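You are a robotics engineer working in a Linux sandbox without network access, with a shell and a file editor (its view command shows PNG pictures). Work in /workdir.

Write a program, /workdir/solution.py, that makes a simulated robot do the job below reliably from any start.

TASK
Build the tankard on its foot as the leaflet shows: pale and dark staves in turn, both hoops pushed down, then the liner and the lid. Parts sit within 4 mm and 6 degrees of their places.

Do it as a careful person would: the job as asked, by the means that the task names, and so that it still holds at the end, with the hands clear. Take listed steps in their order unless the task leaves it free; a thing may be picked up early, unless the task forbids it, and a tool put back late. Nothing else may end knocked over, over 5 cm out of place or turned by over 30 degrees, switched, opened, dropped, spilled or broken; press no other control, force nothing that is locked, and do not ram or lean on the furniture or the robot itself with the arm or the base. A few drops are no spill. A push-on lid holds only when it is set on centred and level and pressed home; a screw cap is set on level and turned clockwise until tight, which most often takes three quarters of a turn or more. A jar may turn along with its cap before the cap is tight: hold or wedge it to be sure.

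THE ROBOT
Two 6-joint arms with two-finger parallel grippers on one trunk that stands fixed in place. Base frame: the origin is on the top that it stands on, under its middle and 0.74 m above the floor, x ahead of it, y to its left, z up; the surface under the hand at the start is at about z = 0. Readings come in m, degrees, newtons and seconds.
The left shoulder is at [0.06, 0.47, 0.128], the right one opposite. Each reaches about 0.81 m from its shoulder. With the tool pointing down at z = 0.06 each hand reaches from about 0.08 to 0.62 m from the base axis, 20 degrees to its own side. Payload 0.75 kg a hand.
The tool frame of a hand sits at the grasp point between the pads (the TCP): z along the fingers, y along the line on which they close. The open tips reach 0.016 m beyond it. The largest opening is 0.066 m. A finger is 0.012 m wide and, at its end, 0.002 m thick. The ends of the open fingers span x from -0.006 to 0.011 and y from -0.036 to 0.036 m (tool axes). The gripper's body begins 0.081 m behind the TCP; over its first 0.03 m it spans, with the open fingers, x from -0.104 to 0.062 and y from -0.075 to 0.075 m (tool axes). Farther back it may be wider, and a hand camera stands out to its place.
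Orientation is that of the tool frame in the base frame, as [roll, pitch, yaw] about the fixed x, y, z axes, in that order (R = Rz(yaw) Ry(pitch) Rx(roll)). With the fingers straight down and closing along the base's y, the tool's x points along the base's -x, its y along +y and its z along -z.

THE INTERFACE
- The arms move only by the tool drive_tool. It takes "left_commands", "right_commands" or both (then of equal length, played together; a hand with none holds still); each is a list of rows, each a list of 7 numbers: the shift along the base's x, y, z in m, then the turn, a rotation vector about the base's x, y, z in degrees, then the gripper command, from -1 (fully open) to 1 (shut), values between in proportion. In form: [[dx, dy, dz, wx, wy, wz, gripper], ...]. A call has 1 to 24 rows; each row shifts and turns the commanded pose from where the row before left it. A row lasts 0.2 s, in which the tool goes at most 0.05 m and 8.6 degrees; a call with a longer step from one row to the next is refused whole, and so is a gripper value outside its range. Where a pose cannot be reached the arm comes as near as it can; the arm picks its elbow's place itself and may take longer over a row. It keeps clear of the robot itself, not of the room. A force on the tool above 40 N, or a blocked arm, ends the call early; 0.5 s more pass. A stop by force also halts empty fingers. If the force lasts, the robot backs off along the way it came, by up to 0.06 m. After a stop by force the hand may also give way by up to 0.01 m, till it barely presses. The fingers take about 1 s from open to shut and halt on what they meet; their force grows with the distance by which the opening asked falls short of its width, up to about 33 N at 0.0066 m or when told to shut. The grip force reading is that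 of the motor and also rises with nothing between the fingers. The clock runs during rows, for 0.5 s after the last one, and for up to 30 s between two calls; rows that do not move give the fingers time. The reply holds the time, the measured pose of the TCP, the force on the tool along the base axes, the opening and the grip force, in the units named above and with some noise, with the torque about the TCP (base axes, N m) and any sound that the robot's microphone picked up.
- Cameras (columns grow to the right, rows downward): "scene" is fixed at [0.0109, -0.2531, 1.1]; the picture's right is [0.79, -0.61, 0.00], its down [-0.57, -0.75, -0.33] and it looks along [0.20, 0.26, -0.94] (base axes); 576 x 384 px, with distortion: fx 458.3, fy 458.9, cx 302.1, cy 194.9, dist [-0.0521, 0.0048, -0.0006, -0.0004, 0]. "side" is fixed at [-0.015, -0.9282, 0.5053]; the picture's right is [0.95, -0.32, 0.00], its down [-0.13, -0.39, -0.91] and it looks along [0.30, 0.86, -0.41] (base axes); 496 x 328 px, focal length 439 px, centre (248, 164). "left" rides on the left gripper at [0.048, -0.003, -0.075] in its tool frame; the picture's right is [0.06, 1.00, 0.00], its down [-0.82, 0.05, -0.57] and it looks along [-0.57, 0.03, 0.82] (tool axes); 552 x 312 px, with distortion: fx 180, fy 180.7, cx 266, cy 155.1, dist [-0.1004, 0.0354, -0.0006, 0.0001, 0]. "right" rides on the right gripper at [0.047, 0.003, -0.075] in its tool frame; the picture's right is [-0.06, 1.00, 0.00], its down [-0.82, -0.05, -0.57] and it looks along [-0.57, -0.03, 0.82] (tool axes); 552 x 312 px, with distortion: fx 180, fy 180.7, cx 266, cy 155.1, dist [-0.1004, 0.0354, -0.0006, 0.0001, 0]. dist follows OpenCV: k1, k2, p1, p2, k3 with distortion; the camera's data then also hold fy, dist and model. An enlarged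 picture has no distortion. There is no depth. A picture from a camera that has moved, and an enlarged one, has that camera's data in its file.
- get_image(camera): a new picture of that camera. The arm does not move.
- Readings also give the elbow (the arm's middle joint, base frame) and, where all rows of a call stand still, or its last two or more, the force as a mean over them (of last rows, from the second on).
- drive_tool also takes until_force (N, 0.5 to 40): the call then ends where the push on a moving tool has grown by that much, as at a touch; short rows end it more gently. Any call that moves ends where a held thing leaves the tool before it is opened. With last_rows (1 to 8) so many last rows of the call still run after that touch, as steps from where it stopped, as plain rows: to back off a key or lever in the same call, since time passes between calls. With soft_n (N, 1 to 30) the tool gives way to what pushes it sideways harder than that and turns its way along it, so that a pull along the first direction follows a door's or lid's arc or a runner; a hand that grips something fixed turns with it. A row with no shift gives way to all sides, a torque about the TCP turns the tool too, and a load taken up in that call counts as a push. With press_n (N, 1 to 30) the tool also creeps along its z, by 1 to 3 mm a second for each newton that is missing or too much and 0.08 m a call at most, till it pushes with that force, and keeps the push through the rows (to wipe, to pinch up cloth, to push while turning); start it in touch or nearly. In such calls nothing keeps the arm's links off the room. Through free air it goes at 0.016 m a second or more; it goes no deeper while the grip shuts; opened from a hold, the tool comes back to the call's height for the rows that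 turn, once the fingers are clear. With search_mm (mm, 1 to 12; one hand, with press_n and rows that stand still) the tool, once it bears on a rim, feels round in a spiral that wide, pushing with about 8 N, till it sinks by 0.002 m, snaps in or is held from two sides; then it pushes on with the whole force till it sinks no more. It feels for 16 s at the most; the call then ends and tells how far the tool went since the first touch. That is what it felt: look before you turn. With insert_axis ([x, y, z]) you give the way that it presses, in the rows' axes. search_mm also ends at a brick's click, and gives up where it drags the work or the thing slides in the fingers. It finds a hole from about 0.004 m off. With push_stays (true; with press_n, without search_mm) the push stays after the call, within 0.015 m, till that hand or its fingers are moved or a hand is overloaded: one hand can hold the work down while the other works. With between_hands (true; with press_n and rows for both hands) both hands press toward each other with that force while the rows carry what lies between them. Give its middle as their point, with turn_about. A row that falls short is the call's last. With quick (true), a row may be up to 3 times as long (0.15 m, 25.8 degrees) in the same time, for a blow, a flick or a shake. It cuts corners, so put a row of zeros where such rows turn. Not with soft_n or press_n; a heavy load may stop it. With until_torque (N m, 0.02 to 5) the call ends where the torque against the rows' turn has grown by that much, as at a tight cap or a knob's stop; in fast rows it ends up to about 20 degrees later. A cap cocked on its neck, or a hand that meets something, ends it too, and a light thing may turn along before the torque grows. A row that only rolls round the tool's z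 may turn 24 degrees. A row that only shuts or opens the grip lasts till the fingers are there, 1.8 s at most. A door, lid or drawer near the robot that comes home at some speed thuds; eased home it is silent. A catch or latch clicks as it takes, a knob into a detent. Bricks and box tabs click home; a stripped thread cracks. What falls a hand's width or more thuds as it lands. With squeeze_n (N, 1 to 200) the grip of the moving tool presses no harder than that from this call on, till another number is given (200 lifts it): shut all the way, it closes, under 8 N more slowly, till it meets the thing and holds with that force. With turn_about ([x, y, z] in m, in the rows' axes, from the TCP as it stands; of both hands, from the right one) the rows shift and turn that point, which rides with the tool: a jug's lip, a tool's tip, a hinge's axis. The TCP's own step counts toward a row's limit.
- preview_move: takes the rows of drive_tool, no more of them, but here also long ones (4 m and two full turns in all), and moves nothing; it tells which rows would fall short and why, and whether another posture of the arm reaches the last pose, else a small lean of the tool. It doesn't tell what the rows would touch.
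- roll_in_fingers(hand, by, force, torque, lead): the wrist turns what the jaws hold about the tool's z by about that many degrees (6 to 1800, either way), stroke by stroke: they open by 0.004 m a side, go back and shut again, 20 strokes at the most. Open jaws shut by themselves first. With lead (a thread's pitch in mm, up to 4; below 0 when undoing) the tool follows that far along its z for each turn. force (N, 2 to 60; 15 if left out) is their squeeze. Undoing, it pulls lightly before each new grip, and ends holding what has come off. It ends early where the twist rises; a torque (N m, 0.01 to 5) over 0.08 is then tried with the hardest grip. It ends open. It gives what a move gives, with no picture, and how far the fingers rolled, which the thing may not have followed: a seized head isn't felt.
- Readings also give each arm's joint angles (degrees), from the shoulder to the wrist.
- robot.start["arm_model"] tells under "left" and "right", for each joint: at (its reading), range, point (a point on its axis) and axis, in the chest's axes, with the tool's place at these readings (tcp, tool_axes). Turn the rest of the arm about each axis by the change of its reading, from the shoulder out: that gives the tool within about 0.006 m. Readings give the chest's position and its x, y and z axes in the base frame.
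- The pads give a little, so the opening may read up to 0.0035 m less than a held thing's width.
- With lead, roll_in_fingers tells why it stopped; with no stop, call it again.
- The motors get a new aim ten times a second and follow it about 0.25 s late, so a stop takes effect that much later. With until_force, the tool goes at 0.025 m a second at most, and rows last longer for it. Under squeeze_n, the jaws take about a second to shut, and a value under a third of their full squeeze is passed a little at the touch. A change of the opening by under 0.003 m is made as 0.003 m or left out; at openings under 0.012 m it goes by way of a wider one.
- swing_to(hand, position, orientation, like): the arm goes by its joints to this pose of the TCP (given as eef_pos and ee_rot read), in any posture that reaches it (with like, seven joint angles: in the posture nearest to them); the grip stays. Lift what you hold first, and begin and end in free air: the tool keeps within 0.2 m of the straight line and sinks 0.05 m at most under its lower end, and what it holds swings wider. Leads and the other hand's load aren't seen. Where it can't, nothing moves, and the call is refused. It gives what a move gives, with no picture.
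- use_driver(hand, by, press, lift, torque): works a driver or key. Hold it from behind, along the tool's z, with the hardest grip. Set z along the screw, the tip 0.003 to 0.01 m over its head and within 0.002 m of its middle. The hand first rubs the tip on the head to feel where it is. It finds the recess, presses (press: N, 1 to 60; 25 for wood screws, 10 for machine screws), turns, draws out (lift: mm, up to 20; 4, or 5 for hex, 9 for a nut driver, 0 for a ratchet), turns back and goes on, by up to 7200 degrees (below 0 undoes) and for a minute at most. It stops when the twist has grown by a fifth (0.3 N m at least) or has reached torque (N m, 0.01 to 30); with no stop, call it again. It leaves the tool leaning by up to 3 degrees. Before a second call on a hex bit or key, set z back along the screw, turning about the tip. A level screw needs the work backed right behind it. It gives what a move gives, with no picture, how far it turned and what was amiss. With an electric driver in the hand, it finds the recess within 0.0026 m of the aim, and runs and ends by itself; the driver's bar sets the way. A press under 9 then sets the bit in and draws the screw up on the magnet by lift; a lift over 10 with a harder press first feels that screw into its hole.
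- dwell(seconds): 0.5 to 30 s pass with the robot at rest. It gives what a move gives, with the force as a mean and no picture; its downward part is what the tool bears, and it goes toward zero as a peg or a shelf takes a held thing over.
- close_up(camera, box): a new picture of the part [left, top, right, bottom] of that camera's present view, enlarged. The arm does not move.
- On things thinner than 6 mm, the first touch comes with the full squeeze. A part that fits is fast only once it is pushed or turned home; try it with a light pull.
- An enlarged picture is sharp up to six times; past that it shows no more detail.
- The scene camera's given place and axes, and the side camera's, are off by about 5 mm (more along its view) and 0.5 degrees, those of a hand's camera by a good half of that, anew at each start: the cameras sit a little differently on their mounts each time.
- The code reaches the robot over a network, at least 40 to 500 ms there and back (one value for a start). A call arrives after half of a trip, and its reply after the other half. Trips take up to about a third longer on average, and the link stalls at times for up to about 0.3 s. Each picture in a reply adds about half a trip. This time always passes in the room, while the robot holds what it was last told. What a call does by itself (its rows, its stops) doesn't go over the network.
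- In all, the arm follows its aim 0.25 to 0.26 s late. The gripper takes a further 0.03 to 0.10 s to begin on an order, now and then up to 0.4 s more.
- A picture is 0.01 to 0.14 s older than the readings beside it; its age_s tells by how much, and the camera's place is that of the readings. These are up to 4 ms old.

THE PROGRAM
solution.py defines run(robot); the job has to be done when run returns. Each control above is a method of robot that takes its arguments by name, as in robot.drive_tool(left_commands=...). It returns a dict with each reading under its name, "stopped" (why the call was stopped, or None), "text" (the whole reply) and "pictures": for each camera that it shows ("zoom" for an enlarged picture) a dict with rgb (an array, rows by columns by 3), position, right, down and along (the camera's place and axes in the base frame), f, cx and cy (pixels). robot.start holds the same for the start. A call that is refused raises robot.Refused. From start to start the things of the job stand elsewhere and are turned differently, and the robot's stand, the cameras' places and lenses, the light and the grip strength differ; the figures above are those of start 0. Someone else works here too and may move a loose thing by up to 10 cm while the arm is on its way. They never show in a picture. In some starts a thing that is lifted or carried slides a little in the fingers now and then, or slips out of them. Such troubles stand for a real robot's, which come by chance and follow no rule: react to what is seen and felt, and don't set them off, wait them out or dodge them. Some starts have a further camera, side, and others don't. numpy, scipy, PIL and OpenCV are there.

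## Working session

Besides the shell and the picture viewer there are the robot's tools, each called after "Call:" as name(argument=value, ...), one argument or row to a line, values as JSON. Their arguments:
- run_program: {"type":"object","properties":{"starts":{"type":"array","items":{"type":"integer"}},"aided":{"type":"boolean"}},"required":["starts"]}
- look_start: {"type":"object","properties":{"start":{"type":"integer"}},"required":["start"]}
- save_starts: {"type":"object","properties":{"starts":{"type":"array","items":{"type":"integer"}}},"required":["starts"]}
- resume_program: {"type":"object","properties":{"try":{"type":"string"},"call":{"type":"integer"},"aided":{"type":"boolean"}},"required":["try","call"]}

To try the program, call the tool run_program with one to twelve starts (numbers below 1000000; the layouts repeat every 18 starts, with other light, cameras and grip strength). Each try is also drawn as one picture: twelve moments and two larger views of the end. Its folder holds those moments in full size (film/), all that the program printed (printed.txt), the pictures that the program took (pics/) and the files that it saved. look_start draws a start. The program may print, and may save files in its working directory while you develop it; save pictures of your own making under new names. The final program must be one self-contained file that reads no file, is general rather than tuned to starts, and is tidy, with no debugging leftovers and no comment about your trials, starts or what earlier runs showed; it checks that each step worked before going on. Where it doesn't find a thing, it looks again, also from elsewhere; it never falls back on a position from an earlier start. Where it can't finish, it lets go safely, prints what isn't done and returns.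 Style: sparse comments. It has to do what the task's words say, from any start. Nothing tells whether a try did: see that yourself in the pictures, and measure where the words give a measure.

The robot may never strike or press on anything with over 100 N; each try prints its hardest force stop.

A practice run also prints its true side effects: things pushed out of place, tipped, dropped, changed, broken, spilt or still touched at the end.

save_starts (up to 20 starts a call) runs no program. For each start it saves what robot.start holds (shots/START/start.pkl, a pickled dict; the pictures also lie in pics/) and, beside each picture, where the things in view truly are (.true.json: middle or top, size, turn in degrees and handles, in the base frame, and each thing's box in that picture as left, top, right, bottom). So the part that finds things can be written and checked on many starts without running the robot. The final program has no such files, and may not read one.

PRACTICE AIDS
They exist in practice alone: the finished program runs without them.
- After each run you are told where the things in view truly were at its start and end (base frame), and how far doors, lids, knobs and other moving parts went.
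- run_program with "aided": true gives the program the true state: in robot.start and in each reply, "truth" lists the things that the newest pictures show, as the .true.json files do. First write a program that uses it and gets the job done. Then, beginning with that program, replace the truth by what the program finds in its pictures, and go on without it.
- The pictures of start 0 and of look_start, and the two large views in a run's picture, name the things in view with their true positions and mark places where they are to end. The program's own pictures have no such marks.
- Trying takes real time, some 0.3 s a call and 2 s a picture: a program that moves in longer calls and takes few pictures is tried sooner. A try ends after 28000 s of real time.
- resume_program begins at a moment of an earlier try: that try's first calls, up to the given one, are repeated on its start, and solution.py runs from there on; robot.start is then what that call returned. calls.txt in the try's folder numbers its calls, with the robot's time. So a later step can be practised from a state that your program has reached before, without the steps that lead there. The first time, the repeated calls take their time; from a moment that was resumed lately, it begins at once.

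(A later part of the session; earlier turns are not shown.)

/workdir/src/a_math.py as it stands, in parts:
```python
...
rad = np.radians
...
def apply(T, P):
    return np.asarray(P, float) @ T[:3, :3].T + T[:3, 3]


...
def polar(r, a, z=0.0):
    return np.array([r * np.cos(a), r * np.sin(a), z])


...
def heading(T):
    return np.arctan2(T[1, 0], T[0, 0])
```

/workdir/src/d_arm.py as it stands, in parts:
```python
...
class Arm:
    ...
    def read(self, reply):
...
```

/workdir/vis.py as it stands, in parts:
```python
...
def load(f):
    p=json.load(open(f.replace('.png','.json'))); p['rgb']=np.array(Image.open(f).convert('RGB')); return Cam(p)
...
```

```bash
cd /workdir && cat src/f_job.py src/g_staves.py
```

```text
# ----------------------------------------------------------------- the job

STAVE_FOOT = np.array([0.0065, 0.0, 0.0])
# The far half first. The row grows at both ends.
ORDER = (30, 60, 90, 0, 330, 300, 270, 240, 210, 180, 120, 150)
# Poses of the left hand, mirrored for the right: x, y, z, yaw and tilt.
CALIBRATION_VIEWS = ((-0.06, 0.13, 0.21, 0, 0), (-0.03, 0.1, 0.2, -60, 0), (-0.1, 0.1, 0.19, -10, 20),
                     (-0.02, 0.06, 0.17, -130, 5), (-0.04, 0.02, 0.16, -50, 25))
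SEARCH_VIEWS = ((-0.03, 0.35, 0.31, -90, 0), (-0.03, 0.26, 0.31, -90, 5), (-0.2, 0.18, 0.31, -90, 0), (0.07, 0.33, 0.3, -60, 5),
                (-0.18, 0.32, 0.31, -110, 0), (-0.05, 0.2, 0.3, -90, 22), (-0.22, 0.25, 0.31, -20, 0),
                (-0.1, 0.25, 0.31, -20, 0), (0.0, 0.28, 0.3, -10, 10), (0.0, 0.42, 0.31, -80, 0))
PUSH_OPENING = 0.05


class Job:
    def __init__(self, robot):
        self.robot = robot
        self.arms = {1: Arm(robot, "left"), -1: Arm(robot, "right")}
        jig, score = find_jig(View(robot.start["pictures"]["scene"]))
        self.bench = Bench(jig)
        for arm in self.arms.values():
            arm.jig = jig

    # -- getting about

    def other(self, arm):
        return self.arms[-arm.sign]

    def ground(self, arm, margin=0.012, but=()):
        other = self.other(arm)
        return self.bench.ground(margin, but, [apply(other.tool(), other.points())])

    def travel(self, arm, T, margin=0.012):
        arm.travel(T, self.ground(arm, margin))

    def park(self, arm):
        T = pose([-0.1, 0.33 * arm.sign, 0.22], DOWN)
        if norm((arm.tool() - T)[:3, 3]) > 0.04:
            self.travel(arm, T)

    def tour(self, arm, views):
        """Stops at each of these views that the arm can reach."""
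        for x, y, z, yaw, tilt in views:
            T = pose([x, y * arm.sign, z], rz(rad(yaw * arm.sign)) @ DOWN @ ry(-rad(tilt)))
            if arm.joints_for(T)[1] > 0:
                self.travel(arm, T, 0.02)
                yield

    def strain(self, arm, poses, ground, width):
        """A cost for reaching these poses of the tool with room to spare."""
        reached = [arm.joints_for(T) for T in poses]
        spare = min(spare for _, spare in reached)
        if spare < 0.002:
            return np.inf
        depth = max(ground.depth(apply(T, hand_points(width))).max() for T in poses)
        return np.inf if depth > ground.margin else 1000 * max(0.03 - spare, 0) + 4000 * depth + 3 * abs(reached[0][0][5])

    def easiest(self, arm, choices, ground, width, lifts=(0,)):
        """Of some (cost, pose of the tool), the one with the least cost and strain."""
        return min(((cost + self.strain(arm, [raised(T, z) for z in lifts], ground, width), T) for cost, T in choices),
                   key=lambda choice: choice[0])

    def watch(self, arm):
        """Puts the open hand where its camera has the tankard's mouth in view."""
        views = [(abs(azimuth - 140) + 300 * r + abs(tilt - 35), pinch(polar(r, rad(azimuth * arm.sign), z), 0, azimuth * arm.sign, tilt))
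                 for azimuth in (95, 110, 125, 140) for r, z in ((0.12, 0.17), (0.15, 0.18), (0.18, 0.2)) for tilt in (35, 45)]
        cost, T = self.easiest(arm, views, self.ground(arm, 0.02), OPEN)
        if cost == np.inf:
            raise Trouble(f"the {arm.side} hand has no room to look from")
        self.travel(arm, T)
        arm.set_grip(OPEN)
        self.fix(arm)

    # -- measuring

    def hands(self, but=None):
        return [solid for arm in self.arms.values() for solid in arm.solids(but)]

    def fix(self, arm, views=()):
        view = arm.look()
        before = arm.tool()
        fit = arm.locate([view, *views], self.bench.marks(self.hands()))
        note('fix', arm.side, fit and (fit.count, round(fit.share, 2)), twist_of(inv(before) @ arm.tool()) * [1e3, 1e3, 1e3, 57, 57, 57])
        if not self.bench.racked: keep('fix', view, T=inv(arm.camera()), E=self.bench.marks(self.hands())(arm.camera()[:3, 3]), cam=arm.camera())
        return fit

    def calibrate(self):
        for side, arm in self.arms.items():
            arm.seat_camera()
            arm.go(raised(arm.tool(), 0.015), pose([-0.1, 0.33 * side, 0.24], DOWN))
        for arm in self.arms.values():
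            self.park(self.other(arm))
            for _ in self.tour(arm, CALIBRATION_VIEWS):
                self.fix(arm)

    def see(self, arm, shape, T, spread, but=(), view=None):
        """Fits a thing that is thought to be at T; the fit, in the camera's frame, also has the picture and the pose found."""
        seen = inv(arm.camera()) @ T
        view = view or arm.zoom(apply(seen, shape.points), 6 + 400 * np.sqrt(spread[2, 2]))
        solids = self.hands(shape) + self.bench.solids(but)

        def model(eye):
            return unhidden(shape.edges(eye), eye, solids, T)
        fit = search([view], model, seen, spread)
        fit.view, fit.pose = view, arm.camera() @ fit.T
        note('see', arm.side, fit.count, round(fit.share, 2), fit.x * [1e3, 1e3, 1e3, 57, 57, 57])
        keep('see', view, T=fit.T, T0=seen, E=model(inv(fit.T)[:3, 3]), cam=arm.camera(), **context(self, arm, shape, spread, but))
        return fit

    def see_held(self, arm):
        """Measures how the load sits in the fingers; gives the picture."""
        T, tips = arm.tool() @ arm.held, inv(arm.held) @ pose(TIPS - [0, 0, 0.003])
        spread = spread_of([0.002, 0.0012, 0.002], [1, 3, 1.5], tips)
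        fit = self.see(arm, arm.load, T, spread)
        if fit.share < 0.62:
            wide = self.see(arm, arm.load, T, spread_of([0.005, 0.002, 0.006], [4, 10, 4], tips))
            fit = wide if wide.share > fit.share + 0.05 else fit
        if fit.share < 0.4:
            raise Trouble("it is not seen in the fingers")
        arm.held = arm.seat() @ fit.T
        return fit.view

    def measure(self, arm, watcher):
        """Measures where the hand is and how its load sits, also from the side if the other hand watches."""
        view = self.see_held(arm)
        self.fix(arm, [view])
        if watcher:
            T, spread = arm.tool() @ arm.held, spread_of(0.003, 2, inv(arm.held) @ pose(TIPS))
            fits = [self.see(arm, arm.load, T, spread, view=view), self.see(watcher, arm.load, T, spread)]
            step = fuse([fit for fit in fits if fit.share > 0.55], spread)
            note('fused', twist_of(step) * [1e3, 1e3, 1e3, 57, 57, 57])
            arm.held = arm.held @ step

    # -- handling

    def grip(self, arm, shape, source, grasp, back, width):
        """Closes in on a thing from back and takes it."""
        T = source @ grasp
        arm.go(moved(T, back * 0.009), step=0.015)
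        arm.settle(T, TIPS, 0, back * 0.007, 0.001)
        if abs(apply(arm.tool(), TIPS)[2] - apply(T, TIPS)[2]) > 0.002:
            arm.sink(TIPS, apply(T, TIPS)[2])
        opening = arm.width
        arm.set_grip(0, wait=4)
        note('width', arm.width * 1e3, (apply(arm.tool(), TIPS) - apply(T, TIPS)) * 1e3)
        if not 0.4 * width < arm.width < width + 0.004:
            self.let_go(arm, opening)
            raise Lost("the fingers missed it")
        arm.load, arm.held, arm.gripped = shape, inv(arm.tool()) @ source, arm.width

    def enter(self, arm, mouth, point, wait, back, depth, tolerance, watcher=None):
        """Brings the load from its pose wait into an opening at mouth, till its point is some depth down."""
        level, above = apply(mouth, point)[2], 0.01 if watcher else 0.008

        def inside():
            T = arm.tool() @ arm.held
            miss = apply(T, point) - apply(mouth, point)
            note('entry', miss * 1e3, deg(turn_of(T[:3, :3] @ mouth[:3, :3].T)))
            return -miss[2] - (0.04 * lean(T) if watcher else 0) > depth and norm(miss[:2]) < 0.005

        for attempt in range(6):
            self.measure(arm, watcher)
            lead, to_tool = apply(arm.held, point), inv(arm.held)
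            arm.go(moved(mouth, back + UP * (above + 0.002)) @ to_tool, step=0.01, gently=True)
            if arm.settle(mouth @ to_tool, lead, above, back, tolerance) < 0.0025:
                for push in (0.004, 0.006):
                    arm.sink(lead, level - depth - push, rest=2)
                    if inside():
                        self.measure(arm, watcher)
                    if inside():
                        return
            lift = level + 0.014 - apply(arm.tool() @ arm.held, point)[2]
            arm.go(raised(arm.tool(), max(lift, 0.008)), wait @ inv(arm.held), step=0.01, gently=True)
        raise Trouble("it does not go in")

    def let_go(self, arm, opening):
        arm.load = None
        arm.set_grip(opening, wait=3)
        T = arm.tool()
        arm.go(moved(T, unit(UP - T[:3, 2]) * 0.035), step=0.012, gently=True)

    # -- the staves

    def stave_grasp(self, arm, source, angle):
        """The cost and the grasp with which this arm takes a stave from source to a slot, or None."""
        slot, choices = slot_place(angle), []
        for side, tilt in itertools.product((1, -1), range(0, 31, 5)):
            crowded = any(T is not source and a == (angle + 30 * side) % 360 for a, T in self.bench.standing.items())
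            grasp = pinch([0.0045, 0, STAVE_LENGTH - 0.013], 0.001, 90 * side, tilt)
            spare = min(arm.joints_for(T @ grasp)[1] for T in (source, raised(source, 0.035), slot, raised(slot, 0.03)))
            if spare > 0.003:
                choices.append((tilt + crowded * (tilt + 3) + 1500 * max(0.025 - spare, 0), grasp))
        return min(choices, key=lambda choice: choice[0], default=None)

    def plan_stave(self, angle):
        """Which stave goes to a slot, and its legs as (arm, slot, grasp). Out of reach, it waits in a free slot."""
        side = 1 if angle % 60 == 0 else -1
        arm, other = self.arms[side], self.arms[-side]
        staves = [(12 * key[1], key, source) for key, source in self.bench.racked.items() if key[0] == side]
        plans = [(found[0] - far, key, [(arm, angle, found[1])])
                 for far, key, source in staves if (found := self.stave_grasp(arm, source, angle))]
        for via in set(ORDER) - set(self.bench.standing) - {angle} if not plans else ():
            second = self.stave_grasp(other, slot_place(via), angle)
            near = sum((via + d) % 360 in self.bench.standing for d in (30, -30))
            plans += [(first[0] + second[0] + 50 * near - far, key, [(arm, via, first[1]), (other, angle, second[1])])
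                      for far, key, source in staves if second and (first := self.stave_grasp(arm, source, via))]
        if not plans:
            raise Trouble(f"no stave can be brought to the slot at {angle} degrees")
        return min(plans, key=lambda plan: plan[0])[1:]

    def pick_stave(self, arm, shelf, key, grasp):
        source = shelf[key]
        back = unit(UP - (source @ grasp)[:3, 2])
        arm.set_grip(0.03)
        self.travel(arm, moved(source @ grasp, back * 0.035))
        self.fix(arm)
        self.grip(arm, STAVE, source, grasp, back, 0.009)
        del shelf[key]
        arm.go(raised(arm.tool(), 0.034), step=0.01, gently=True)

    def place_stave(self, arm, angle):
        """Comes in from outside and from the free side, where the wedge-shaped stave has room."""
        slot = slot_place(angle)
        free = [s for s in (1, -1) if (angle + 30 * s) % 360 not in self.bench.standing]
        aside = slot[:3, 1] * sum(free)
        away = slot[:3, 0] * (2, 1, 0.7)[len(free)] + aside
        mouth = moved(slot, UP * (BOSS_TOP - GROOVE_FLOOR) + aside * 0.0008)
        wait = moved(mouth, UP * 0.024 + away * 0.01)
        if arm.joints_for(wait @ inv(arm.held))[1] < 0:
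            wait = raised(wait, -0.006)
        self.travel(arm, wait @ inv(arm.held))
        self.enter(arm, mouth, STAVE_FOOT, wait, (UP + away) * 0.004, 0.004, 0.0006)
        arm.go(moved(slot, -aside * 0.0004 - UP * 0.001) @ inv(arm.held), step=0.004, rest=2)
        note('seat', twist_of(inv(slot) @ arm.tool() @ arm.held) * [1e3, 1e3, 1e3, 57, 57, 57], arm.force)
        if (arm.tool() @ arm.held)[2, 3] > GROOVE_FLOOR + 0.0015:
            arm.sink(apply(arm.held, STAVE_FOOT), GROOVE_FLOOR - 0.003, rest=2)
        self.let_go(arm, 0.024)
        self.see(arm, STAVE, slot, spread_of([0.0007, 0.0015, 0.004], 1.5))
        self.bench.standing[angle] = slot

    def build_staves(self):
        for angle in ORDER:
            key, legs = self.plan_stave(angle)
            note('PLAN', angle, key, [(a.side, v, round(deg(np.arccos(-g[2, 2])))) for a, v, g in legs])
            shelf = self.bench.racked
            for arm, slot, grasp in legs:
                self.park(self.other(arm))
                self.pick_stave(arm, shelf, key, grasp)
                self.place_stave(arm, slot)
                shelf, key = self.bench.standing, slot
```

```bash
cd /workdir && cat src/h_parts.py; cat e10.py e11.py dev_tail.py mk.sh mkr.sh lib.py t19.py
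```

```text
    # -- the loose parts

    def scan(self, arm):
        """Looks from here for the parts whose places are not known."""
        view, bench = arm.look(), self.bench
        keep('scan', view, cam=arm.camera())
        for name in ("handle hoop", "plain hoop", "liner", "lid"):
            if name in bench.loose or name in bench.fitted:
                continue
            part, ground = PARTS[name], bench.ground(0.02)

            def free(P):
                return ((ground.near[..., -1][ground.cells(P)] < 0.021) & (norm(P, axis=-1) > 0.075)
                        & (norm((P - arm.camera()[:3, 3])[..., :2], axis=-1) < 0.4))
            for T in spot(view, arm.camera(), arm.clear, free, part):
                X = apply(inv(arm.camera()) @ T, part.shape.points)
                if (view.shows(X) & arm.clear(X)).mean() > 0.7:
                    fit = self.see(arm, part.shape, T, spread_of([0.005, 0.005, 0.002], [1.5, 1.5, 6], inv(pose(R=T[:3, :3]))))
                    note('SPOT', name, T[:3, 3] * 1e3, fit.pose[:3, 3] * 1e3, round(fit.share, 2))
                    if fit.share > 0.55 and fit.count > 40:
                        bench.loose[name] = fit.pose
                        break

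    def find(self, name):
        """Looks for a part, and for the others that lie on its side."""
        for side in np.array([1, -1, 1]) * PARTS[name].side:
            arm = self.arms[side]
            if name in self.bench.loose:
                return
            self.park(self.other(arm))
            arm.set_grip(OPEN)
            for k, _ in enumerate(self.tour(arm, SEARCH_VIEWS)):
                self.scan(arm)
                missing = [n for n in PARTS if PARTS[n].side == side and n not in (*self.bench.loose, *self.bench.fitted)]
                if name in self.bench.loose and (not missing or k > 3):
                    return
        raise Trouble(f"the {name} was not found")

    def plan_part(self, name):
        """The arm, the part's pose as the grasp meets it, the grasp, and the part's pose at its place."""
        part, T = PARTS[name], self.bench.loose[name]
        ground, plans = self.bench.ground(0.008, [T]), []
        for arm, (cost, grasp) in itertools.product(self.arms.values(), part.grasps):
            lifts = part.mouth - part.home[2, 3] + np.array([0.025, 0])
            there, home = self.easiest(arm, [(0, part.home @ S @ grasp) for S in part.same], ground, part.opening, lifts)
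            if there < np.inf:
                here, source = self.easiest(arm, [(0, T @ S @ grasp) for S in part.same], ground, part.opening, (0.04, 0))
                plans.append((cost + here + there + 20 * (arm.sign != part.side), arm, source @ inv(grasp), grasp, home @ inv(grasp)))
        cost, *plan = min(plans, key=lambda plan: plan[0], default=(np.inf,))
        if cost == np.inf:
            raise Trouble(f"the {name} cannot be taken as it lies")
        note('PLAN', name, cost, plan[0].side, deg(np.arccos(-plan[2][2, 2])), deg(heading(plan[1])), (plan[3] @ plan[2])[:2, 3] * 1e3)
        return plan

    def pick_part(self, arm, name, source, grasp):
        part, loose = PARTS[name], self.bench.loose
        back = unit(UP - (source @ grasp)[:3, 2])
        self.park(self.other(arm))
        arm.set_grip(part.opening)
        self.travel(arm, moved(source @ grasp, back * 0.04))
        level = inv(pose(R=source[:3, :3]))
        fit = self.see(arm, part.shape, source, spread_of([0.004, 0.004, 0.002], [1, 1, 3], level), [loose[name]])
        del loose[name]
        if fit.share < 0.55:
            raise Lost(f"the {name} has been moved")
        self.grip(arm, part.shape, fit.pose, grasp, back, part.width)
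        arm.go(raised(arm.tool(), 0.035), step=0.01, gently=True)
        self.see_held(arm)

    def place_part(self, arm, name, home):
        part, watcher = PARTS[name], self.other(arm)
        mouth = raised(home, part.mouth - home[2, 3])
        wait = raised(mouth, 0.035 if arm.joints_for(raised(mouth, 0.035) @ inv(arm.held))[1] > 0.002 else 0.025)
        self.travel(arm, wait @ inv(arm.held), 0.024)
        self.watch(watcher)
        self.enter(arm, mouth, np.zeros(3), wait, UP * 0.005, part.depth, 0.0008, watcher)
        if name in ("handle hoop", "liner"):
            arm.go(raised(home, 0.012) @ inv(arm.held), step=0.005)
            self.measure(arm, watcher)
            arm.settle(home @ inv(arm.held), apply(arm.held, part.shape.top), 0.007, UP * 0.005, 0.0007)
        if name != "plain hoop":
            top, level = apply(arm.held, part.shape.top), apply(home, part.shape.top)[2]
            arm.sink(top, level - part.press, rest=2)
            note('seat', (apply(arm.tool(), top) - apply(home, part.shape.top)) * 1e3, deg(turn_of((arm.tool() @ arm.held @ inv(home))[:3, :3])), arm.force)
        self.let_go(arm, part.width + (0.01 if name == "plain hoop" else 0.018))
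        self.bench.fitted[name] = mouth
        self.watch(arm)

    def inspect(self, name):
        """Measures with both cameras how a part sits on the tankard; tells whether it is home."""
        part, fitted = PARTS[name], self.bench.fitted
        span = part.mouth - part.home[2, 3] if "hoop" in name else 0.01
        spread = spread_of([0.002, 0.002, 0.004], 3, pose(part.shape.top))
        room = np.vstack([apply(raised(part.home, z), part.shape.points) for z in (0, span)])
        views = [(arm, arm.zoom(apply(inv(arm.camera()), room[room[:, 2] > (name == "liner") * 0.11]))) for arm in self.arms.values()]
        found = []
        for T in [raised(part.home, z) for z in np.arange(0, span + 0.01, 0.012)]:
            fits = [self.see(arm, part.shape, T, spread, [fitted[name]], view) for arm, view in views]
            found.append((np.mean([fit.share for fit in fits]), T @ fuse([fit for fit in fits if fit.share > 0.5], spread)))
            if found[-1][0] > 0.7:
                break
        share, fitted[name] = max(found, key=lambda pair: pair[0])
        if share < 0.5:
            del fitted[name]
            raise Lost(f"the {name} is not on the tankard")
        miss = apply(fitted[name], part.shape.top) - apply(part.home, part.shape.top)
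        note('INSPECT', name, share, miss * 1e3, deg(turn_of(fitted[name][:3, :3] @ part.home[:3, :3].T)))
        tell(name)
        return miss[2] < 0.002 and norm(miss) < 0.005 and lean(fitted[name]) < rad(3.2)

    def push(self, name):
        """Pushes a hoop down where it is highest, with one fingertip that is right under the wrist.

        The other finger hangs in the tankard.
        """
        part, T, plans = PARTS[name], self.bench.fitted[name], []
        for arm in self.arms.values():
            ground = self.bench.ground(0.008, [*self.bench.standing.values(), *self.bench.fitted.values()])
            for azimuth, side, tilt in itertools.product(np.arange(45, 181, 15) * arm.sign, (1, -1), (0, 10)):
                out, tip = polar(1, rad(azimuth)), TIPS + [0, side * (PUSH_OPENING / 2 + 0.001), 0]
                top = apply(T, T[:3, :3].T @ out * (part.inner + 0.0012) + part.shape.top)
                R = turn(np.cross(UP, out) * rad(7)) @ pinch(top, 0, azimuth + 90 * side, tilt)[:3, :3]
                P = pose(top - R @ tip, R)
                over = moved(P, out * 0.005 + UP * (STAVE_TOP + 0.014 - top[2]))
                cost = 3 * tilt - 15000 * (top - T[:3, 3])[2] + self.strain(arm, [P, over], ground, PUSH_OPENING)
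                if name == "plain hoop" or abs(azimuth + 90) > 20:
                    plans.append((cost, arm, P, over, tip, out))
        cost, arm, P, over, tip, out = min(plans, key=lambda plan: plan[0])
        if cost == np.inf:
            raise Trouble(f"the {name} is out of reach")
        arm.set_grip(PUSH_OPENING)
        self.travel(arm, over)
        self.fix(arm)
        arm.go(moved(P, out * 0.005 + UP * 0.013), step=0.008, gently=True)
        arm.settle(P, tip, 0.008, (out + UP) * 0.004, 0.0007)
        arm.sink(tip, max(part.home[2, 3] + 0.016, apply(P, tip)[2] - 0.012) - 0.008, rest=2)
        note('PUSH', name, arm.side, cost, deg(np.arctan2(out[1], out[0])), (apply(arm.tool(), tip) - apply(P, tip)) @ np.c_[out, np.cross(UP, out), UP] * 1e3, arm.force)
        keep('push', self.other(arm).zoom(apply(inv(self.other(arm).camera()) @ T, part.shape.points), 15))
        arm.go(moved(arm.tool(), out * 0.003 + UP * 0.01), over, step=0.008, gently=True)
        self.watch(arm)

    def drive_home(self, name):
        self.inspect(name)
        for _ in range(5):
            self.push(name)
            if self.inspect(name):
                return
        raise Trouble(f"the {name} does not go down")

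    def fit_part(self, name):
        for attempt in range(5):
            try:
                self.find(name)
                arm, source, grasp, home = self.plan_part(name)
                self.pick_part(arm, name, source, grasp)
                self.place_part(arm, name, home)
                if "hoop" in name:
                    self.drive_home(name)
                elif not self.inspect(name):
                    raise Trouble(f"the {name} does not sit right")
                return
            except Lost as lost:
                note('LOST', str(lost))
        raise Trouble(f"the {name} was lost too often")

def main(robot):
    job=load_job(robot,BLOB)
    try:
        for name in PARTS:
            if name not in job.bench.fitted:
                job.fit_part(name); save_job(job,name.split()[0]+'.pkl')
        for arm in job.arms.values(): job.park(arm)
        tell('end'); print('done')
    except Trouble as e:
        note('TROUBLE',str(e)); print(e); tell('fail')
        for arm in job.arms.values(): keep('fail',arm.look(),cam=arm.camera())

def main(robot):
    job=Job(robot); set_foot(job); job.calibrate()
    try:
        job.build_staves(); tell('staves'); save_job(job)
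        for name in PARTS:
            job.fit_part(name); save_job(job,name.split()[0]+'.pkl')
        for arm in job.arms.values(): job.park(arm)
        tell('end'); print('done')
    except Trouble as e:
        note('TROUBLE',str(e)); print(e); tell('fail')
        for arm in job.arms.values(): keep('fail',arm.look(),cam=arm.camera())


# ---- dev logging
import pickle
LOG=[]
class Rec:
    def __init__(s,robot): s._r=robot; s.start=robot.start; s.Refused=robot.Refused; s.n=0; s.last=None
    def __getattr__(s,name):
        f=getattr(s._r,name)
        def g(**k):
            r=f(**k); s.n+=1
            if 'truth' in r and r.get('pictures'): s.truth=r['truth']
            if r.get('stopped'): note('STOP',name,r['stopped'])
            if 'left_eef_pos' in r:
                s.last=r
                ex=[l for l in r['text'].split('\n') if not l.startswith(('t:','left','right','chest'))]
                if ex: note('TEXT',ex)
            return r
        return g
REC=None; LINES=[]
def note(*a):
    with np.printoptions(precision=2,suppress=True,linewidth=200):
        LINES.append(f'[{REC.n if REC else 0}] '+' '.join(f'{x:.2f}' if isinstance(x,float) else str(x) for x in a))
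def keep(tag,view,**k):
    v=View.__new__(View); v.__dict__.update(view.__dict__); v.rgb=view.rgb.astype(np.uint8)
    LOG.append(dict(tag=tag,n=REC.n,view=v.__dict__,**k))
TRACE=[]; FOOTXY=[]
_read=Arm.read
def _traced(self,reply):
    _read(self,reply)
    if hasattr(self,'command') and not reply['stopped']:
        TRACE.append(np.r_[REC.n,self.sign,self.aim(),self.q,self.force,reply[self.side+'_moment'],self.way,self.load is not None])
Arm.read=_traced
def shape_name(shape): return [k for k,v in globals().items() if v is shape][0]
def context(job,arm,shape,spread,but):
    return dict(shape=shape_name(shape),spread=spread,side=arm.sign,hands=[(a.tool(),a.width,a.load and a.load is not shape and shape_name(a.load),a.held) for a in job.arms.values()],things=[(shape_name(s),T) for s,T in job.bench.things(but)])
def tell(tag):
    if 'truth' not in REC.start: return
    things=REC.get_image(camera='scene')['truth']
    things=things['things'] if isinstance(things,dict) else things
    if not FOOTXY: FOOTXY.append(FOOT_GUESS[0])
    f=np.r_[FOOTXY[0],0]; out=[]
    st=[t for t in things if 'stave' in t['name'] and norm((np.array(t['centre'])-f)[:2])<0.07]
    if st: out+=[len(st),'staves',(np.mean([t['centre'] for t in st],0)-f)*1e3,'zmax',max(t['centre'][2] for t in st)*1e3,'tilt',max(t['tilt'] for t in st)]
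    for t in things:
        if 'stave' not in t['name'] and norm((np.array(t['centre'])-f)[:2])<0.07: out+=['|',t['name'].split()[0],(np.array(t['centre'])-f)*1e3,t['tilt']]+[t['yaw']]*('handle' in t['name'])
    note('TRUTH',tag,*out)
FOOT_GUESS=[]
def set_foot(job):
    p=job.bench.jig[:2,3]; FOOT_GUESS[:]=[np.array([min((.27,.32,.37),key=lambda v:abs(v-p[0])),min((.01,-.04),key=lambda v:abs(v-p[1]))])]
def run(robot):
    global REC
    REC=Rec(robot)
    try: main(REC)
    except Exception:
        import traceback; LINES.append(traceback.format_exc()); print(traceback.format_exc()[-600:])
    finally:
        open('log.txt','w').write('\n'.join(LINES)+'\n'); pickle.dump(LOG,open('log.pkl','wb')); np.save('trace.npy',np.array(TRACE))
def save_job(job,name='job.pkl'):
    def flat(o):
        return {k:(flat(v) if isinstance(v,View) else v) for k,v in o.__dict__.items() if k not in('robot','rgb','load')}
    d=dict(n=REC.n,arms={s:flat(a) for s,a in job.arms.items()},bench=flat(job.bench))
    pickle.dump(d,open(name,'wb'))
def load_job(robot,blob):
    import base64
    d=pickle.loads(base64.b64decode(blob))
    def make(c,x):
        o=c.__new__(c); o.__dict__.update(x); return o
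    REC.n=d["n"]; job=Job.__new__(Job); job.robot=robot; job.bench=make(Bench,{'loose':{},'fitted':{},**d['bench']}); job.arms={}
    for s,x in d['arms'].items():
        a=job.arms[s]=make(Arm,x); a.lens=make(View,x['lens']); a.robot=robot; a.load=None; a.sign=s
    set_foot(job); return job
#!/bin/bash
# dev build: src + experiment file + logging tail
cd /workdir; cat src/*.py $1 dev_tail.py > solution.py; python3 -c "import ast;ast.parse(open('solution.py').read())"
#!/bin/bash
# dev build for resume_program: mkr.sh exp.py job.pkl
cd /workdir; ./mk.sh $1; echo "BLOB='$(base64 -w0 $2)'" >> solution.py
python3 -c "import pickle;print('call',pickle.load(open('$2','rb'))['n'])"
import glob,pickle,sys
exec(''.join(open(f).read() for f in sorted(glob.glob('/workdir/src/*.py'))))
from PIL import Image
np.set_printoptions(precision=2,suppress=True,linewidth=200)
class Fake:
    def __init__(s,n): s.start=pickle.load(open(f'/workdir/shots/{n}/start.pkl','rb'))
def view_of(e):
    v=View.__new__(View); v.__dict__.update(e['view']); v.rgb=v.rgb.astype(np.float32); return v
import functools
@functools.lru_cache(8)
def logof(run): return pickle.load(open((glob.glob(f'/workdir/runs/{run}/log.pkl')+glob.glob(f'/workdir/runs/{run}*/log.pkl'))[0],'rb'))
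def mont(ims,n,out='/workdir/v/a.png'):
    w=max(i.shape[1] for i in ims);h=max(i.shape[0] for i in ims)
    W=np.zeros((h*((len(ims)+n-1)//n),w*n,3),np.uint8)
    for k,i in enumerate(ims): W[h*(k//n):h*(k//n)+i.shape[0],w*(k%n):w*(k%n)+i.shape[1]]=np.clip(i if i.ndim==3 else i[...,None],0,255)
    Image.fromarray(W).save(out)
def draw(v,T=None,P=None,k=1,im=None,col=(255,255,0)):
    if im is None: im=cv2.resize(v.rgb.astype(np.uint8),None,fx=k,fy=k,interpolation=cv2.INTER_CUBIC)
    if T is not None:
        X=apply(T,P[:,:3])
        for u in v.pixels(X)[v.shows(X,0)]:
            x,y=np.round((u+.5)*k-.5).astype(int); im[y:y+1+(k>1.5),x:x+1+(k>1.5)]=col
    return im
def note(*a): pass
def keep(*a,**k): pass
def tell(*a): pass
def context(*a): return {}
def resee(e,spread=None,T0=None,shape=None):
    """repeat a logged see()"""
    G=globals(); shape=shape or G[e['shape']]; T0=e['T0'] if T0 is None else T0
    solids=[solid(T,finger_corners(w,s)) for T,w,_,_ in e['hands'] for s in (1,-1)]+[G[n].solid(T@h) for T,_,n,h in e['hands'] if n]+[G[n].solid(T) for n,T in e['things']]
    model=lambda eye: unhidden(shape.edges(eye),eye,solids,e['cam']@T0)
    f=search([view_of(e)],model,T0,e['spread'] if spread is None else spread); f.E=model(inv(f.T)[:3,3]); return f
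def sheet(run,n=3,sel=slice(None),k=1,out='/workdir/v/a.png'):
    ims=[]
    for e in logof(run)[sel]:
        im=draw(view_of(e),e.get('T'),e.get('E'),k,col=(0,255,255)); cv2.putText(im,f"{e['n']} {e['tag']}",(5,20),0,.6,(255,255,0),2); ims.append(im)
    mont(ims,n,out)
import json,time
FOOT={0:(.32,-.04),4:(.32,-.04),17:(.32,-.04),6:(.32,.01),15:(.32,.01),2:(.37,-.04),10:(.37,-.04),14:(.37,-.04),13:(.27,.01),16:(.27,-.04)}
def truth_job(n):
    """job with the staves built and the loose parts at their true places"""
    job=Job(Fake(n)); B=job.bench; f=FOOT.get(n,(.37,.01)); th={}
    B.jig=pose([*f,0])
    for a in job.arms.values(): a.jig=B.jig; a.q=a.joints_for(pose([-0.1,0.33*a.sign,0.22],DOWN))[0]
    B.racked={}; B.standing={a:slot_place(a) for a in ORDER}
    for p in glob.glob(f'/workdir/shots/{n}/pics/*.true.json'):
        for t in json.load(open(p))['things']: th[t['name']]=t
    for name,part in PARTS.items():
        for k,t in th.items():
            if name in k:
                R=rz(rad(t['yaw']))
                if name=='handle hoop': R=R@(ry(rad(-28)) if 20<t['tilt']<40 else rx(np.pi) if t['tilt']>90 else np.eye(3))
                B.loose[name]=pose(np.array(t['centre'])-[*f,0]-R@part.shape.middle,R)
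    return job
def show(items,n=2,k=1.5,out='/workdir/v/a.png',dots=True):
    """items: (run, call, index among that call's entries)"""
    ims=[]
    for run,c,i in items:
        e=[e for e in logof(run) if e['n']==c][i]
        im=draw(view_of(e),e.get('T') if dots else None,e.get('E'),k,col=(0,255,255)); cv2.putText(im,f"{run[-2:]} {e['n']} {e['tag']}",(5,20),0,.6,(255,255,0),2); ims.append(im)
    mont(ims,n,out)
from lib import *
class Stop(Exception): pass
for n in (0,1,2,6,13,16):
    job=truth_job(n)
    for name in ('plain hoop','handle hoop'):
        job.bench.loose.pop(name); job.bench.fitted[name]=pose(R=np.eye(3))@PARTS[name].home@pose(R=ry(rad(4*(name!='plain hoop'))))
        def stop(*a,**k):
            f=sys._getframe(1).f_locals; print(n,name,f['arm'].side,round(f['cost']),round(deg(np.arctan2(f['out'][1],f['out'][0]))),round(deg(np.arccos(-f['P'][2,2]))),end=' | '); raise Stop
        for a in job.arms.values(): a.set_grip=stop
        try: job.push(name)
        except Stop: pass
    print()
```

```bash
cd /workdir && export OMP_NUM_THREADS=1 && python3 - <<'E'
s=open('src/h_parts.py').read()
s=s.replace("top = apply(T, T[:3, :3].T @ out * (part.inner + 0.0012) + part.shape.top)","top = apply(T, polar(part.inner + 0.0012, rad(azimuth) - heading(T)) + part.shape.top)")
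open('src/h_parts.py','w').write(s)
E
python3 t19.py; ./mkr.sh e10.py runs/020_start10/job.pkl; for s in 0 1 6 16; do python3 -c "import pickle;print($s,pickle.load(open('runs/020_start$s/job.pkl','rb'))['n'],pickle.load(open('runs/020_start$s/plain.pkl','rb'))['n'] if $s!=16 else '')"; done
```

```text
0 plain hoop right -243 -45 7 | 0 handle hoop left -283 105 7 | 
1 plain hoop left -241 165 7 | 1 handle hoop left -287 90 7 | 
2 plain hoop right -242 -60 7 | 2 handle hoop left -260 105 7 | 
6 plain hoop left -243 45 7 | 6 handle hoop left -287 90 7 | 
13 plain hoop left -242 45 7 | 13 handle hoop left -287 90 7 | 
16 plain hoop right -242 -45 7 | 16 handle hoop left -287 90 7 | 
call 306
0 292 360
1 330 401
6 317 378
16 316 
```

```bash
cd /workdir && ls runs | tail -30 | tr '\n' ' '; ./mkr.sh e10.py runs/013_start0/job.pkl
```

```text
014_start0 015_start10 015_start12 015_start13 015_start2 015_start3 015_start4 015_start5 015_start8 016_start0 017_start11 017_start12 017_start13 017_start14 017_start15 017_start17 017_start3 017_start6 017_start7 017_start9 018_start0 019_start0 020_start0 020_start1 020_start10 020_start16 020_start2 020_start3 020_start6 020_start8 call 324
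```

Call:
resume_program(
  try="013_start0",
  call=324,
  aided=true,
)

```text
start 0: the program ran to its end; ended at 573 s after 4 calls; force stops 0; side effects: none; picture: runs/021_start0/film.png
truly, at the start (base frame, m): pale stave middle [0.212, 0.105, 0.067], turned -180.0 degrees; pale stave middle [0.257, 0.105, 0.067], turned -180.0 degrees; pale stave middle [0.302, 0.105, 0.067], turned -180.0 degrees; pale stave middle [0.347, 0.105, 0.067], turned -180.0 degrees; pale stave middle [0.392, 0.105, 0.067], turned -180.0 degrees; pale stave middle [0.437, 0.105, 0.067], turned -180.0 degrees; dark stave middle [0.213, -0.184, 0.067], turned 0.0 degrees; dark stave middle [0.258, -0.184, 0.067], turned 0.0 degrees; dark stave middle [0.303, -0.184, 0.067], turned 0.0 degrees; dark stave middle [0.348, -0.184, 0.067], turned 0.0 degrees; dark stave middle [0.393, -0.184, 0.067], turned 0.0 degrees; dark stave middle [0.438, -0.184, 0.067], turned 0.0 degrees; plain hoop middle [0.119, 0.286, 0.008], turned 166.0 degrees; handle hoop middle [0.339, -0.383, 0.016], turned -160.0 degrees; steel liner middle [0.329, 0.244, 0.064], turned 71.0 degrees; tankard lid middle [0.498, -0.362, 0.022], turned -164.0 degrees
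truly, at the end (base frame, m): pale stave middle [0.3, -0.004, 0.071], turned -150.0 degrees; pale stave middle [0.278, -0.042, 0.071], turned -89.0 degrees; pale stave middle [0.3, -0.076, 0.071], turned -30.0 degrees; pale stave middle [0.343, -0.075, 0.071], turned 31.0 degrees; pale stave middle [0.361, -0.039, 0.071], turned 91.0 degrees; pale stave middle [0.34, -0.004, 0.071], turned 150.0 degrees; dark stave middle [0.283, -0.021, 0.071], turned -120.0 degrees; dark stave middle [0.284, -0.062, 0.071], turned -59.0 degrees; dark stave middle [0.322, -0.082, 0.071], turned 0.0 degrees; dark stave middle [0.357, -0.059, 0.071], turned 61.0 degrees; dark stave middle [0.32, 0.001, 0.071], turned 180.0 degrees; dark stave middle [0.355, -0.019, 0.071], turned 120.0 degrees; plain hoop middle [0.119, 0.286, 0.008], turned 166.0 degrees; handle hoop middle [0.339, -0.383, 0.016], turned -160.0 degrees; steel liner middle [0.329, 0.244, 0.064], turned 71.0 degrees; tankard lid middle [0.498, -0.362, 0.022], turned -164.0 degrees
                                                                  ~~~~~~~^^^^^^^^^^^^^^^^^^^^^^^^^^^^^^^
  File "solution.py", line 1570, in context
    return dict(shape=shape_name(shape),spread=spread,side=arm.sign,hands=[(a.tool(),a.width,a.load and a.load is not shape and shape_name(a.load),a.held) for a in job.arms.values()],things=[(shape_name(s),T) for s,T in job.bench.things(but)])
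                                                                                                                                                   ^^^^^^
AttributeError: 'Arm' object has no attribute 'held'
```

```bash
cd /workdir && sed -i "s/a.robot=robot; a.load=None; a.sign=s/a.robot=robot; a.load=None; a.held=None; a.sign=s/" dev_tail.py && ./mkr.sh e10.py runs/013_start0/job.pkl
```

```text
call 324
```

Call:
resume_program(
  try="013_start0",
  call=324,
  aided=true,
)

```text
start 0: the program ran to its end; ended at 826 s after 188 calls; force stops 0; side effects: none; picture: runs/022_start0/film.png
truly, at the start (base frame, m): pale stave middle [0.212, 0.105, 0.067], turned -180.0 degrees; pale stave middle [0.257, 0.105, 0.067], turned -180.0 degrees; pale stave middle [0.302, 0.105, 0.067], turned -180.0 degrees; pale stave middle [0.347, 0.105, 0.067], turned -180.0 degrees; pale stave middle [0.392, 0.105, 0.067], turned -180.0 degrees; pale stave middle [0.437, 0.105, 0.067], turned -180.0 degrees; dark stave middle [0.213, -0.184, 0.067], turned 0.0 degrees; dark stave middle [0.258, -0.184, 0.067], turned 0.0 degrees; dark stave middle [0.303, -0.184, 0.067], turned 0.0 degrees; dark stave middle [0.348, -0.184, 0.067], turned 0.0 degrees; dark stave middle [0.393, -0.184, 0.067], turned 0.0 degrees; dark stave middle [0.438, -0.184, 0.067], turned 0.0 degrees; plain hoop middle [0.119, 0.286, 0.008], turned 166.0 degrees; handle hoop middle [0.339, -0.383, 0.016], turned -160.0 degrees; steel liner middle [0.329, 0.244, 0.064], turned 71.0 degrees; tankard lid middle [0.498, -0.362, 0.022], turned -164.0 degrees
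truly, at the end (base frame, m): pale stave middle [0.299, -0.005, 0.071], turned -150.0 degrees; pale stave middle [0.279, -0.041, 0.071], turned -89.0 degrees; pale stave middle [0.3, -0.076, 0.071], turned -30.0 degrees; pale stave middle [0.341, -0.076, 0.071], turned 31.0 degrees; pale stave middle [0.34, -0.005, 0.071], turned 151.0 degrees; dark stave middle [0.284, -0.02, 0.071], turned -119.0 degrees; dark stave middle [0.285, -0.062, 0.071], turned -60.0 degrees; dark stave middle [0.32, -0.082, 0.071], turned 1.0 degrees; dark stave middle [0.355, -0.061, 0.071], turned 61.0 degrees; dark stave middle [0.32, 0.0, 0.071], turned -180.0 degrees; dark stave middle [0.355, -0.02, 0.071], turned 121.0 degrees; plain hoop middle [0.321, -0.041, 0.052], turned 96.0 degrees; handle hoop middle [0.32, -0.061, 0.083], turned -91.0 degrees; steel liner middle [0.32, -0.041, 0.088], turned 33.0 degrees; tankard lid middle [0.32, -0.041, 0.165], turned -107.0 degrees; star knob middle [0.225, 0.37, 0.014], turned 90.0 degrees
done
```

```bash
cd /workdir; grep -v "^\[[0-9]*\] \(see\|fix\) " runs/022_start0/log.txt | cut -c1-210
```

```text
[328] SPOT handle hoop [-202.  332.   16.] [-200.05  326.79   18.69] 0.49
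[329] SPOT handle hoop [-190.   332.    22.2] [-196.6   331.04   22.83] 0.35
[330] SPOT handle hoop [-102.   336.    22.2] [-109.11  330.12   23.49] 0.16
[331] SPOT handle hoop [-114.  344.   16.] [-109.68  335.72   14.05] 0.21
[332] SPOT plain hoop [-202.  324.    0.] [-203.8   325.79   -2.1 ] 0.68
[333] SPOT liner [  6. 288.   0.] [  6.2  285.49   1.94] 0.79
[334] SPOT lid [-406.  272.    0.] [-401.6   275.5     0.85] 0.08
[335] SPOT lid [-402.  352.    0.] [-402.94  352.94   -0.6 ] 0.06
[336] SPOT lid [142. 236.   0.] [140.05 234.17  -0.23] 0.03
[336] PLAN plain hoop 27.77 left 0.00 -171.27 [-26.93  39.65]
[341] settle [ 0.53 -1.16 -0.  ] 1.21 [-0.22 -0.16 -0.18 -0.16  0.11  0.01] [1 1 1 1 1 1]
[342] settle [ 0.65  1.07 -0.  ] 0.33 [ 0.49  0.05 -0.13 -0.22  0.01  0.53] [1 0 0 1 0 1]
[343] settle [ 0.17 -0.34 -0.  ] 0.32 [ 0.08 -0.01 -0.07 -0.24  0.05  0.63] [1 0 0 1 0 1]
[344] width 1.90 [-0.55 -0.3   0.21]
[354] fused [ 0.7  -0.43  0.94 -0.15  0.15  0.03]
[356] settle [-0.4  -0.21  0.  ] 2.46 [ 0.01  0.49  0.5  -0.05 -0.36  0.09] [1 1 1 1 1 1]
[357] entry [ -0.69   0.17 -11.1 ] [ 0.91  0.23 -0.11]
[360] fused [ 0.83 -0.72  1.55  0.25  0.01  0.22]
[360] entry [ -0.65   0.53 -10.78] [ 1.03  0.42 -0.03]
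[367] INSPECT plain hoop 0.72 [ 0.42 -0.38  1.72] [ 0.55 -1.01  0.05]
[368] TRUTH plain hoop 12 staves [ 0.17 -0.33 71.  ] zmax 71.00 tilt 3 | plain [ 0. -1. 52.] 1
[373] settle [-0.14 -0.16 -0.  ] 3.87 [-0.04  0.41  0.11  0.05 -0.09 -0.06] [1 1 1 1 1 1]
[374] PUSH plain hoop right -246.52 -45.00 [ 0.11 -0.46 -3.61] [-2.5 -5.4 10.2]
[381] INSPECT plain hoop 0.75 [ 0.93  0.03 -0.85] [ 0.59 -0.97 -0.05]
[382] TRUTH plain hoop 12 staves [ 0.   -0.17 71.  ] zmax 71.00 tilt 2 | plain [ 0. -1. 52.] 1
[387] SPOT handle hoop [  46.  -332.    22.2] [  44.65 -334.61   21.28] 0.80
[388] SPOT lid [ 178. -320.    0.] [ 178.62 -322.01   -0.49] 0.67
[388] PLAN handle hoop 2.21 right 15.00 -159.99 [  0.   -78.43]
[393] settle [ 0.33  0.62 -0.  ] 0.36 [-0.01  0.17 -0.25  0.18  0.27  0.31] [1 1 1 1 1 1]
[394] width 15.50 [ 0.22  0.61 -0.53]
[403] fused [-0.74  0.19 -0.28 -0.08 -0.01  0.11]
[405] settle [-0.12  0.73 -0.  ] 9.93 [ 0.23  0.   -0.08 -0.45 -0.04 -0.15] [1 1 1 1 1 1]
[406] entry [ 0.33 -0.1  -7.83] [-0.68  0.28  0.19]
[409] fused [-1.56  0.89 -1.21  0.06 -0.19 -0.42]
[409] entry [ 1.26  0.26 -9.08] [-1.01  0.3   0.16]
[413] fused [-1.61  0.42 -0.67  0.1   0.23 -0.17]
[414] settle [-0.42  0.27  0.  ] 6.04 [ 0.26 -0.05  0.11 -0.56 -0.09  0.52] [1 1 1 1 1 1]
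[415] seat [-0.51 -0.27 -1.03] [-0.04 -0.11 -0.23] [-2.5 -1.4  3.2]
[422] INSPECT handle hoop 0.82 [ 1.25 -0.55 -1.49] [ 4.04 -0.5  -0.39]
[423] TRUTH handle hoop 12 staves [-0.17 -0.75 71.  ] zmax 71.00 tilt 1 | plain [ 1. -1. 52.] 1 | handle [  0. -21.  83.] 4 -91.00
[428] settle [ 0.42 -0.81  0.  ] 7.64 [-0.06 -0.22  0.45 -0.04 -0.54 -0.15] [1 1 1 1 1 1]
[429] settle [ 0.42 -0.96  0.  ] 7.22 [-0.08 -0.07  0.27 -0.04 -0.37 -0.2 ] [1 0 0 1 0 1]
[430] settle [0.24 0.44 0.  ] 7.60 [ 0.05  0.07 -0.04 -0.05 -0.02  0.35] [1 0 0 1 0 1]
[431] PUSH handle hoop left -282.99 105.00 [-0.93 -0.19 -1.21] [-6.6 13.3  4.8]
[438] INSPECT handle hoop 0.80 [-0.87 -1.38 -1.28] [ 1.96 -0.57 -0.51]
[439] TRUTH handle hoop 12 staves [-0.25 -0.33 71.  ] zmax 71.00 tilt 1 | plain [ 1.  0. 52.] 1 | handle [  0. -21.  83.] 2 -91.00
[439] PLAN liner 32.79 left 30.00 -132.73 [-30.33 -10.45]
[445] settle [ 0.84 -0.66  0.  ] -0.41 [-0.06  0.15 -0.02 -0.11 -0.24  0.46] [1 1 1 1 1 1]
[446] width 3.10 [ 0.18 -1.23 -0.7 ]
[455] fused [-0.2   0.76 -1.11  0.01 -0.19 -0.18]
[457] settle [ 0.39 -0.63  0.  ] 4.80 [ 0.12  0.54 -0.02 -0.37 -0.02  0.29] [1 1 1 1 1 1]
[458] entry [ -0.22  -0.72 -11.41] [0.82 0.35 0.15]
[461] fused [-0.31  0.88 -0.81  0.06 -0.42 -0.21]
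[461] entry [ -0.64  -0.83 -11.73] [0.71 0.61 0.12]
[465] fused [-0.18  0.81 -1.45 -0.23 -0.13 -0.3 ]
[466] settle [ 0.6  -0.99  0.  ] 0.32 [-0.05  0.63  0.16 -0.21 -0.41 -0.02] [1 1 1 1 1 1]
[467] settle [ 0.65 -0.76  0.  ] 0.38 [-0.05  0.6   0.22 -0.14 -0.49  0.06] [1 0 0 1 0 1]
[468] settle [ 0.68 -0.49  0.  ] 0.33 [-0.01  0.6   0.24 -0.21 -0.56 -0.03] [1 0 0 1 0 1]
[469] seat [-0.18 -1.08  0.36] [-0.44 -0.23 -0.16] [-0.1  0.9  4.7]
[476] INSPECT liner 0.84 [ 0.79 -1.32 -0.72] [-0.17 -0.18  0.06]
[477] TRUTH liner 12 staves [-0.08 -0.83 71.  ] zmax 71.00 tilt 1 | plain [ 1. -1. 52.] 1 | handle [  0. -21.  83.] 4 -91.00 | steel [ 0. -1. 88.] 0
[477] PLAN lid 5.83 right 5.00 -177.74 [1.44 2.49]
[483] settle [-0.87  0.56  0.  ] -0.83 [ 0.03 -0.15  0.44  0.1  -0.37  0.25] [1 1 1 1 1 1]
[484] width 22.00 [-1.59 -0.17 -2.22]
[494] fused [-0.51  0.1  -0.32 -0.02 -0.28  0.09]
[496] settle [-0.39  0.6  -0.  ] 5.94 [ 0.1   0.34  0.2  -0.07 -0.11  0.01] [1 1 1 1 1 1]
[497] entry [-0.32  0.26 -7.93] [-0.7   0.2  -0.35]
[500] fused [-1.35  0.12 -1.62 -0.13 -0.17 -0.  ]
[500] entry [-0.07  0.63 -9.31] [-0.53  0.32 -0.37]
[501] seat [-0.03  0.93 -1.81] [-0.6   0.37 -0.37] [-5.6 -9.7  6.5]
[508] INSPECT lid 0.80 [ 1.33  1.67 -1.53] [-0.01 -0.1  -0.04]
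[509] TRUTH lid 11 staves [-3.82 -0.73 71.  ] zmax 71.00 tilt 1 | plain [ 1. -1. 52.] 1 | handle [  0. -21.  83.] 4 -91.00 | steel [ 0. -1. 88.] 0 | tankard [  0.  -1. 165.] 0 | tankard [ 0.  0. 12.] 0
[512] TRUTH end 11 staves [-3.82 -0.73 71.  ] zmax 71.00 tilt 1 | plain [ 1. -1. 52.] 1 | handle [  0. -21.  83.] 4 -91.00 | steel [ 0. -1. 88.] 0 | tankard [  0.  -1. 165.] 0
```

View /workdir/runs/022_start0/film.png

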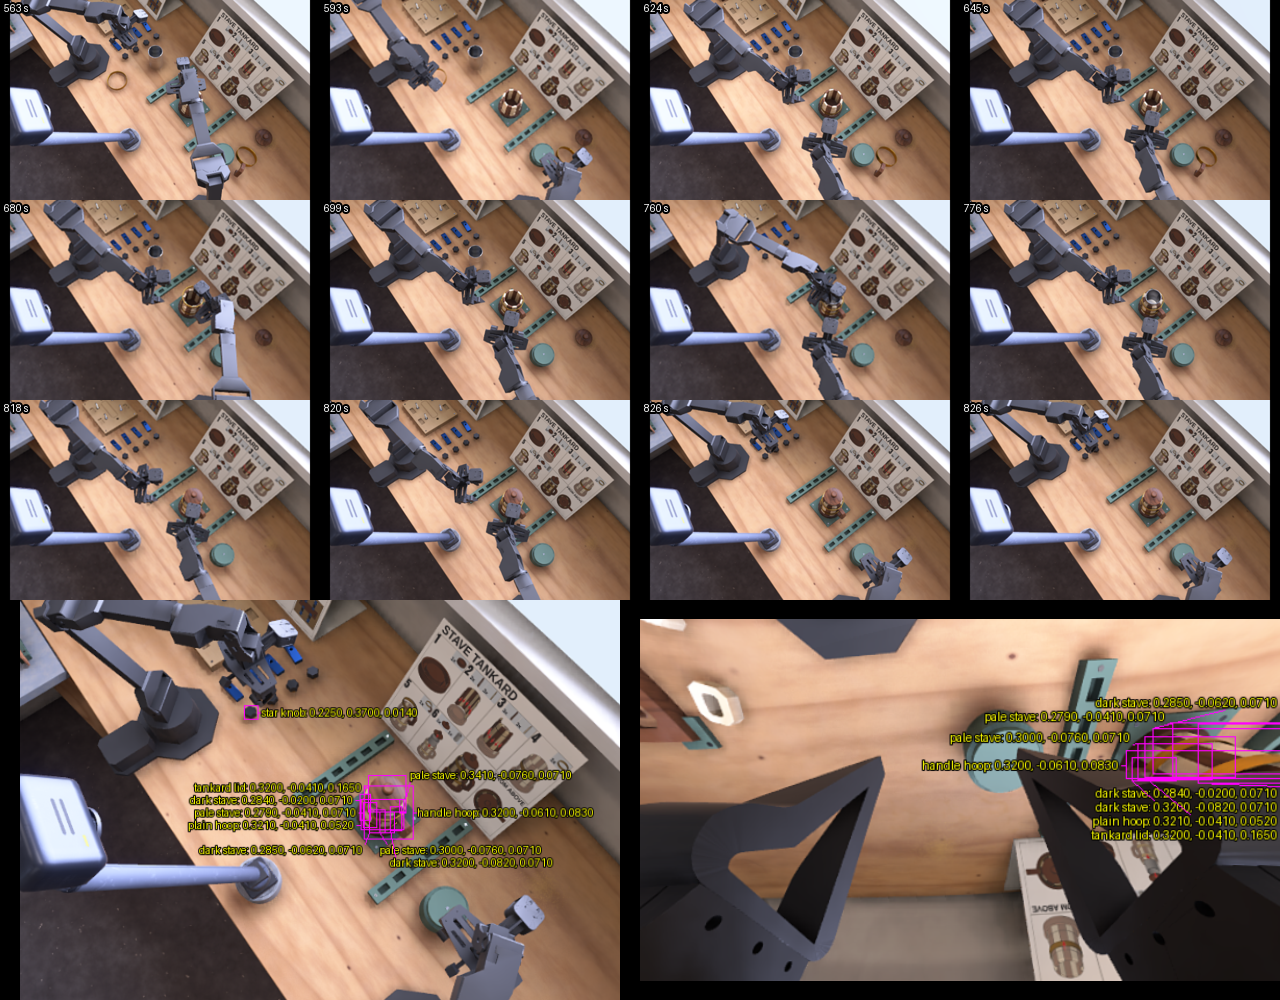

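```bash
cd /workdir && ./mk.sh e11.py
```

```text
(no output)
```

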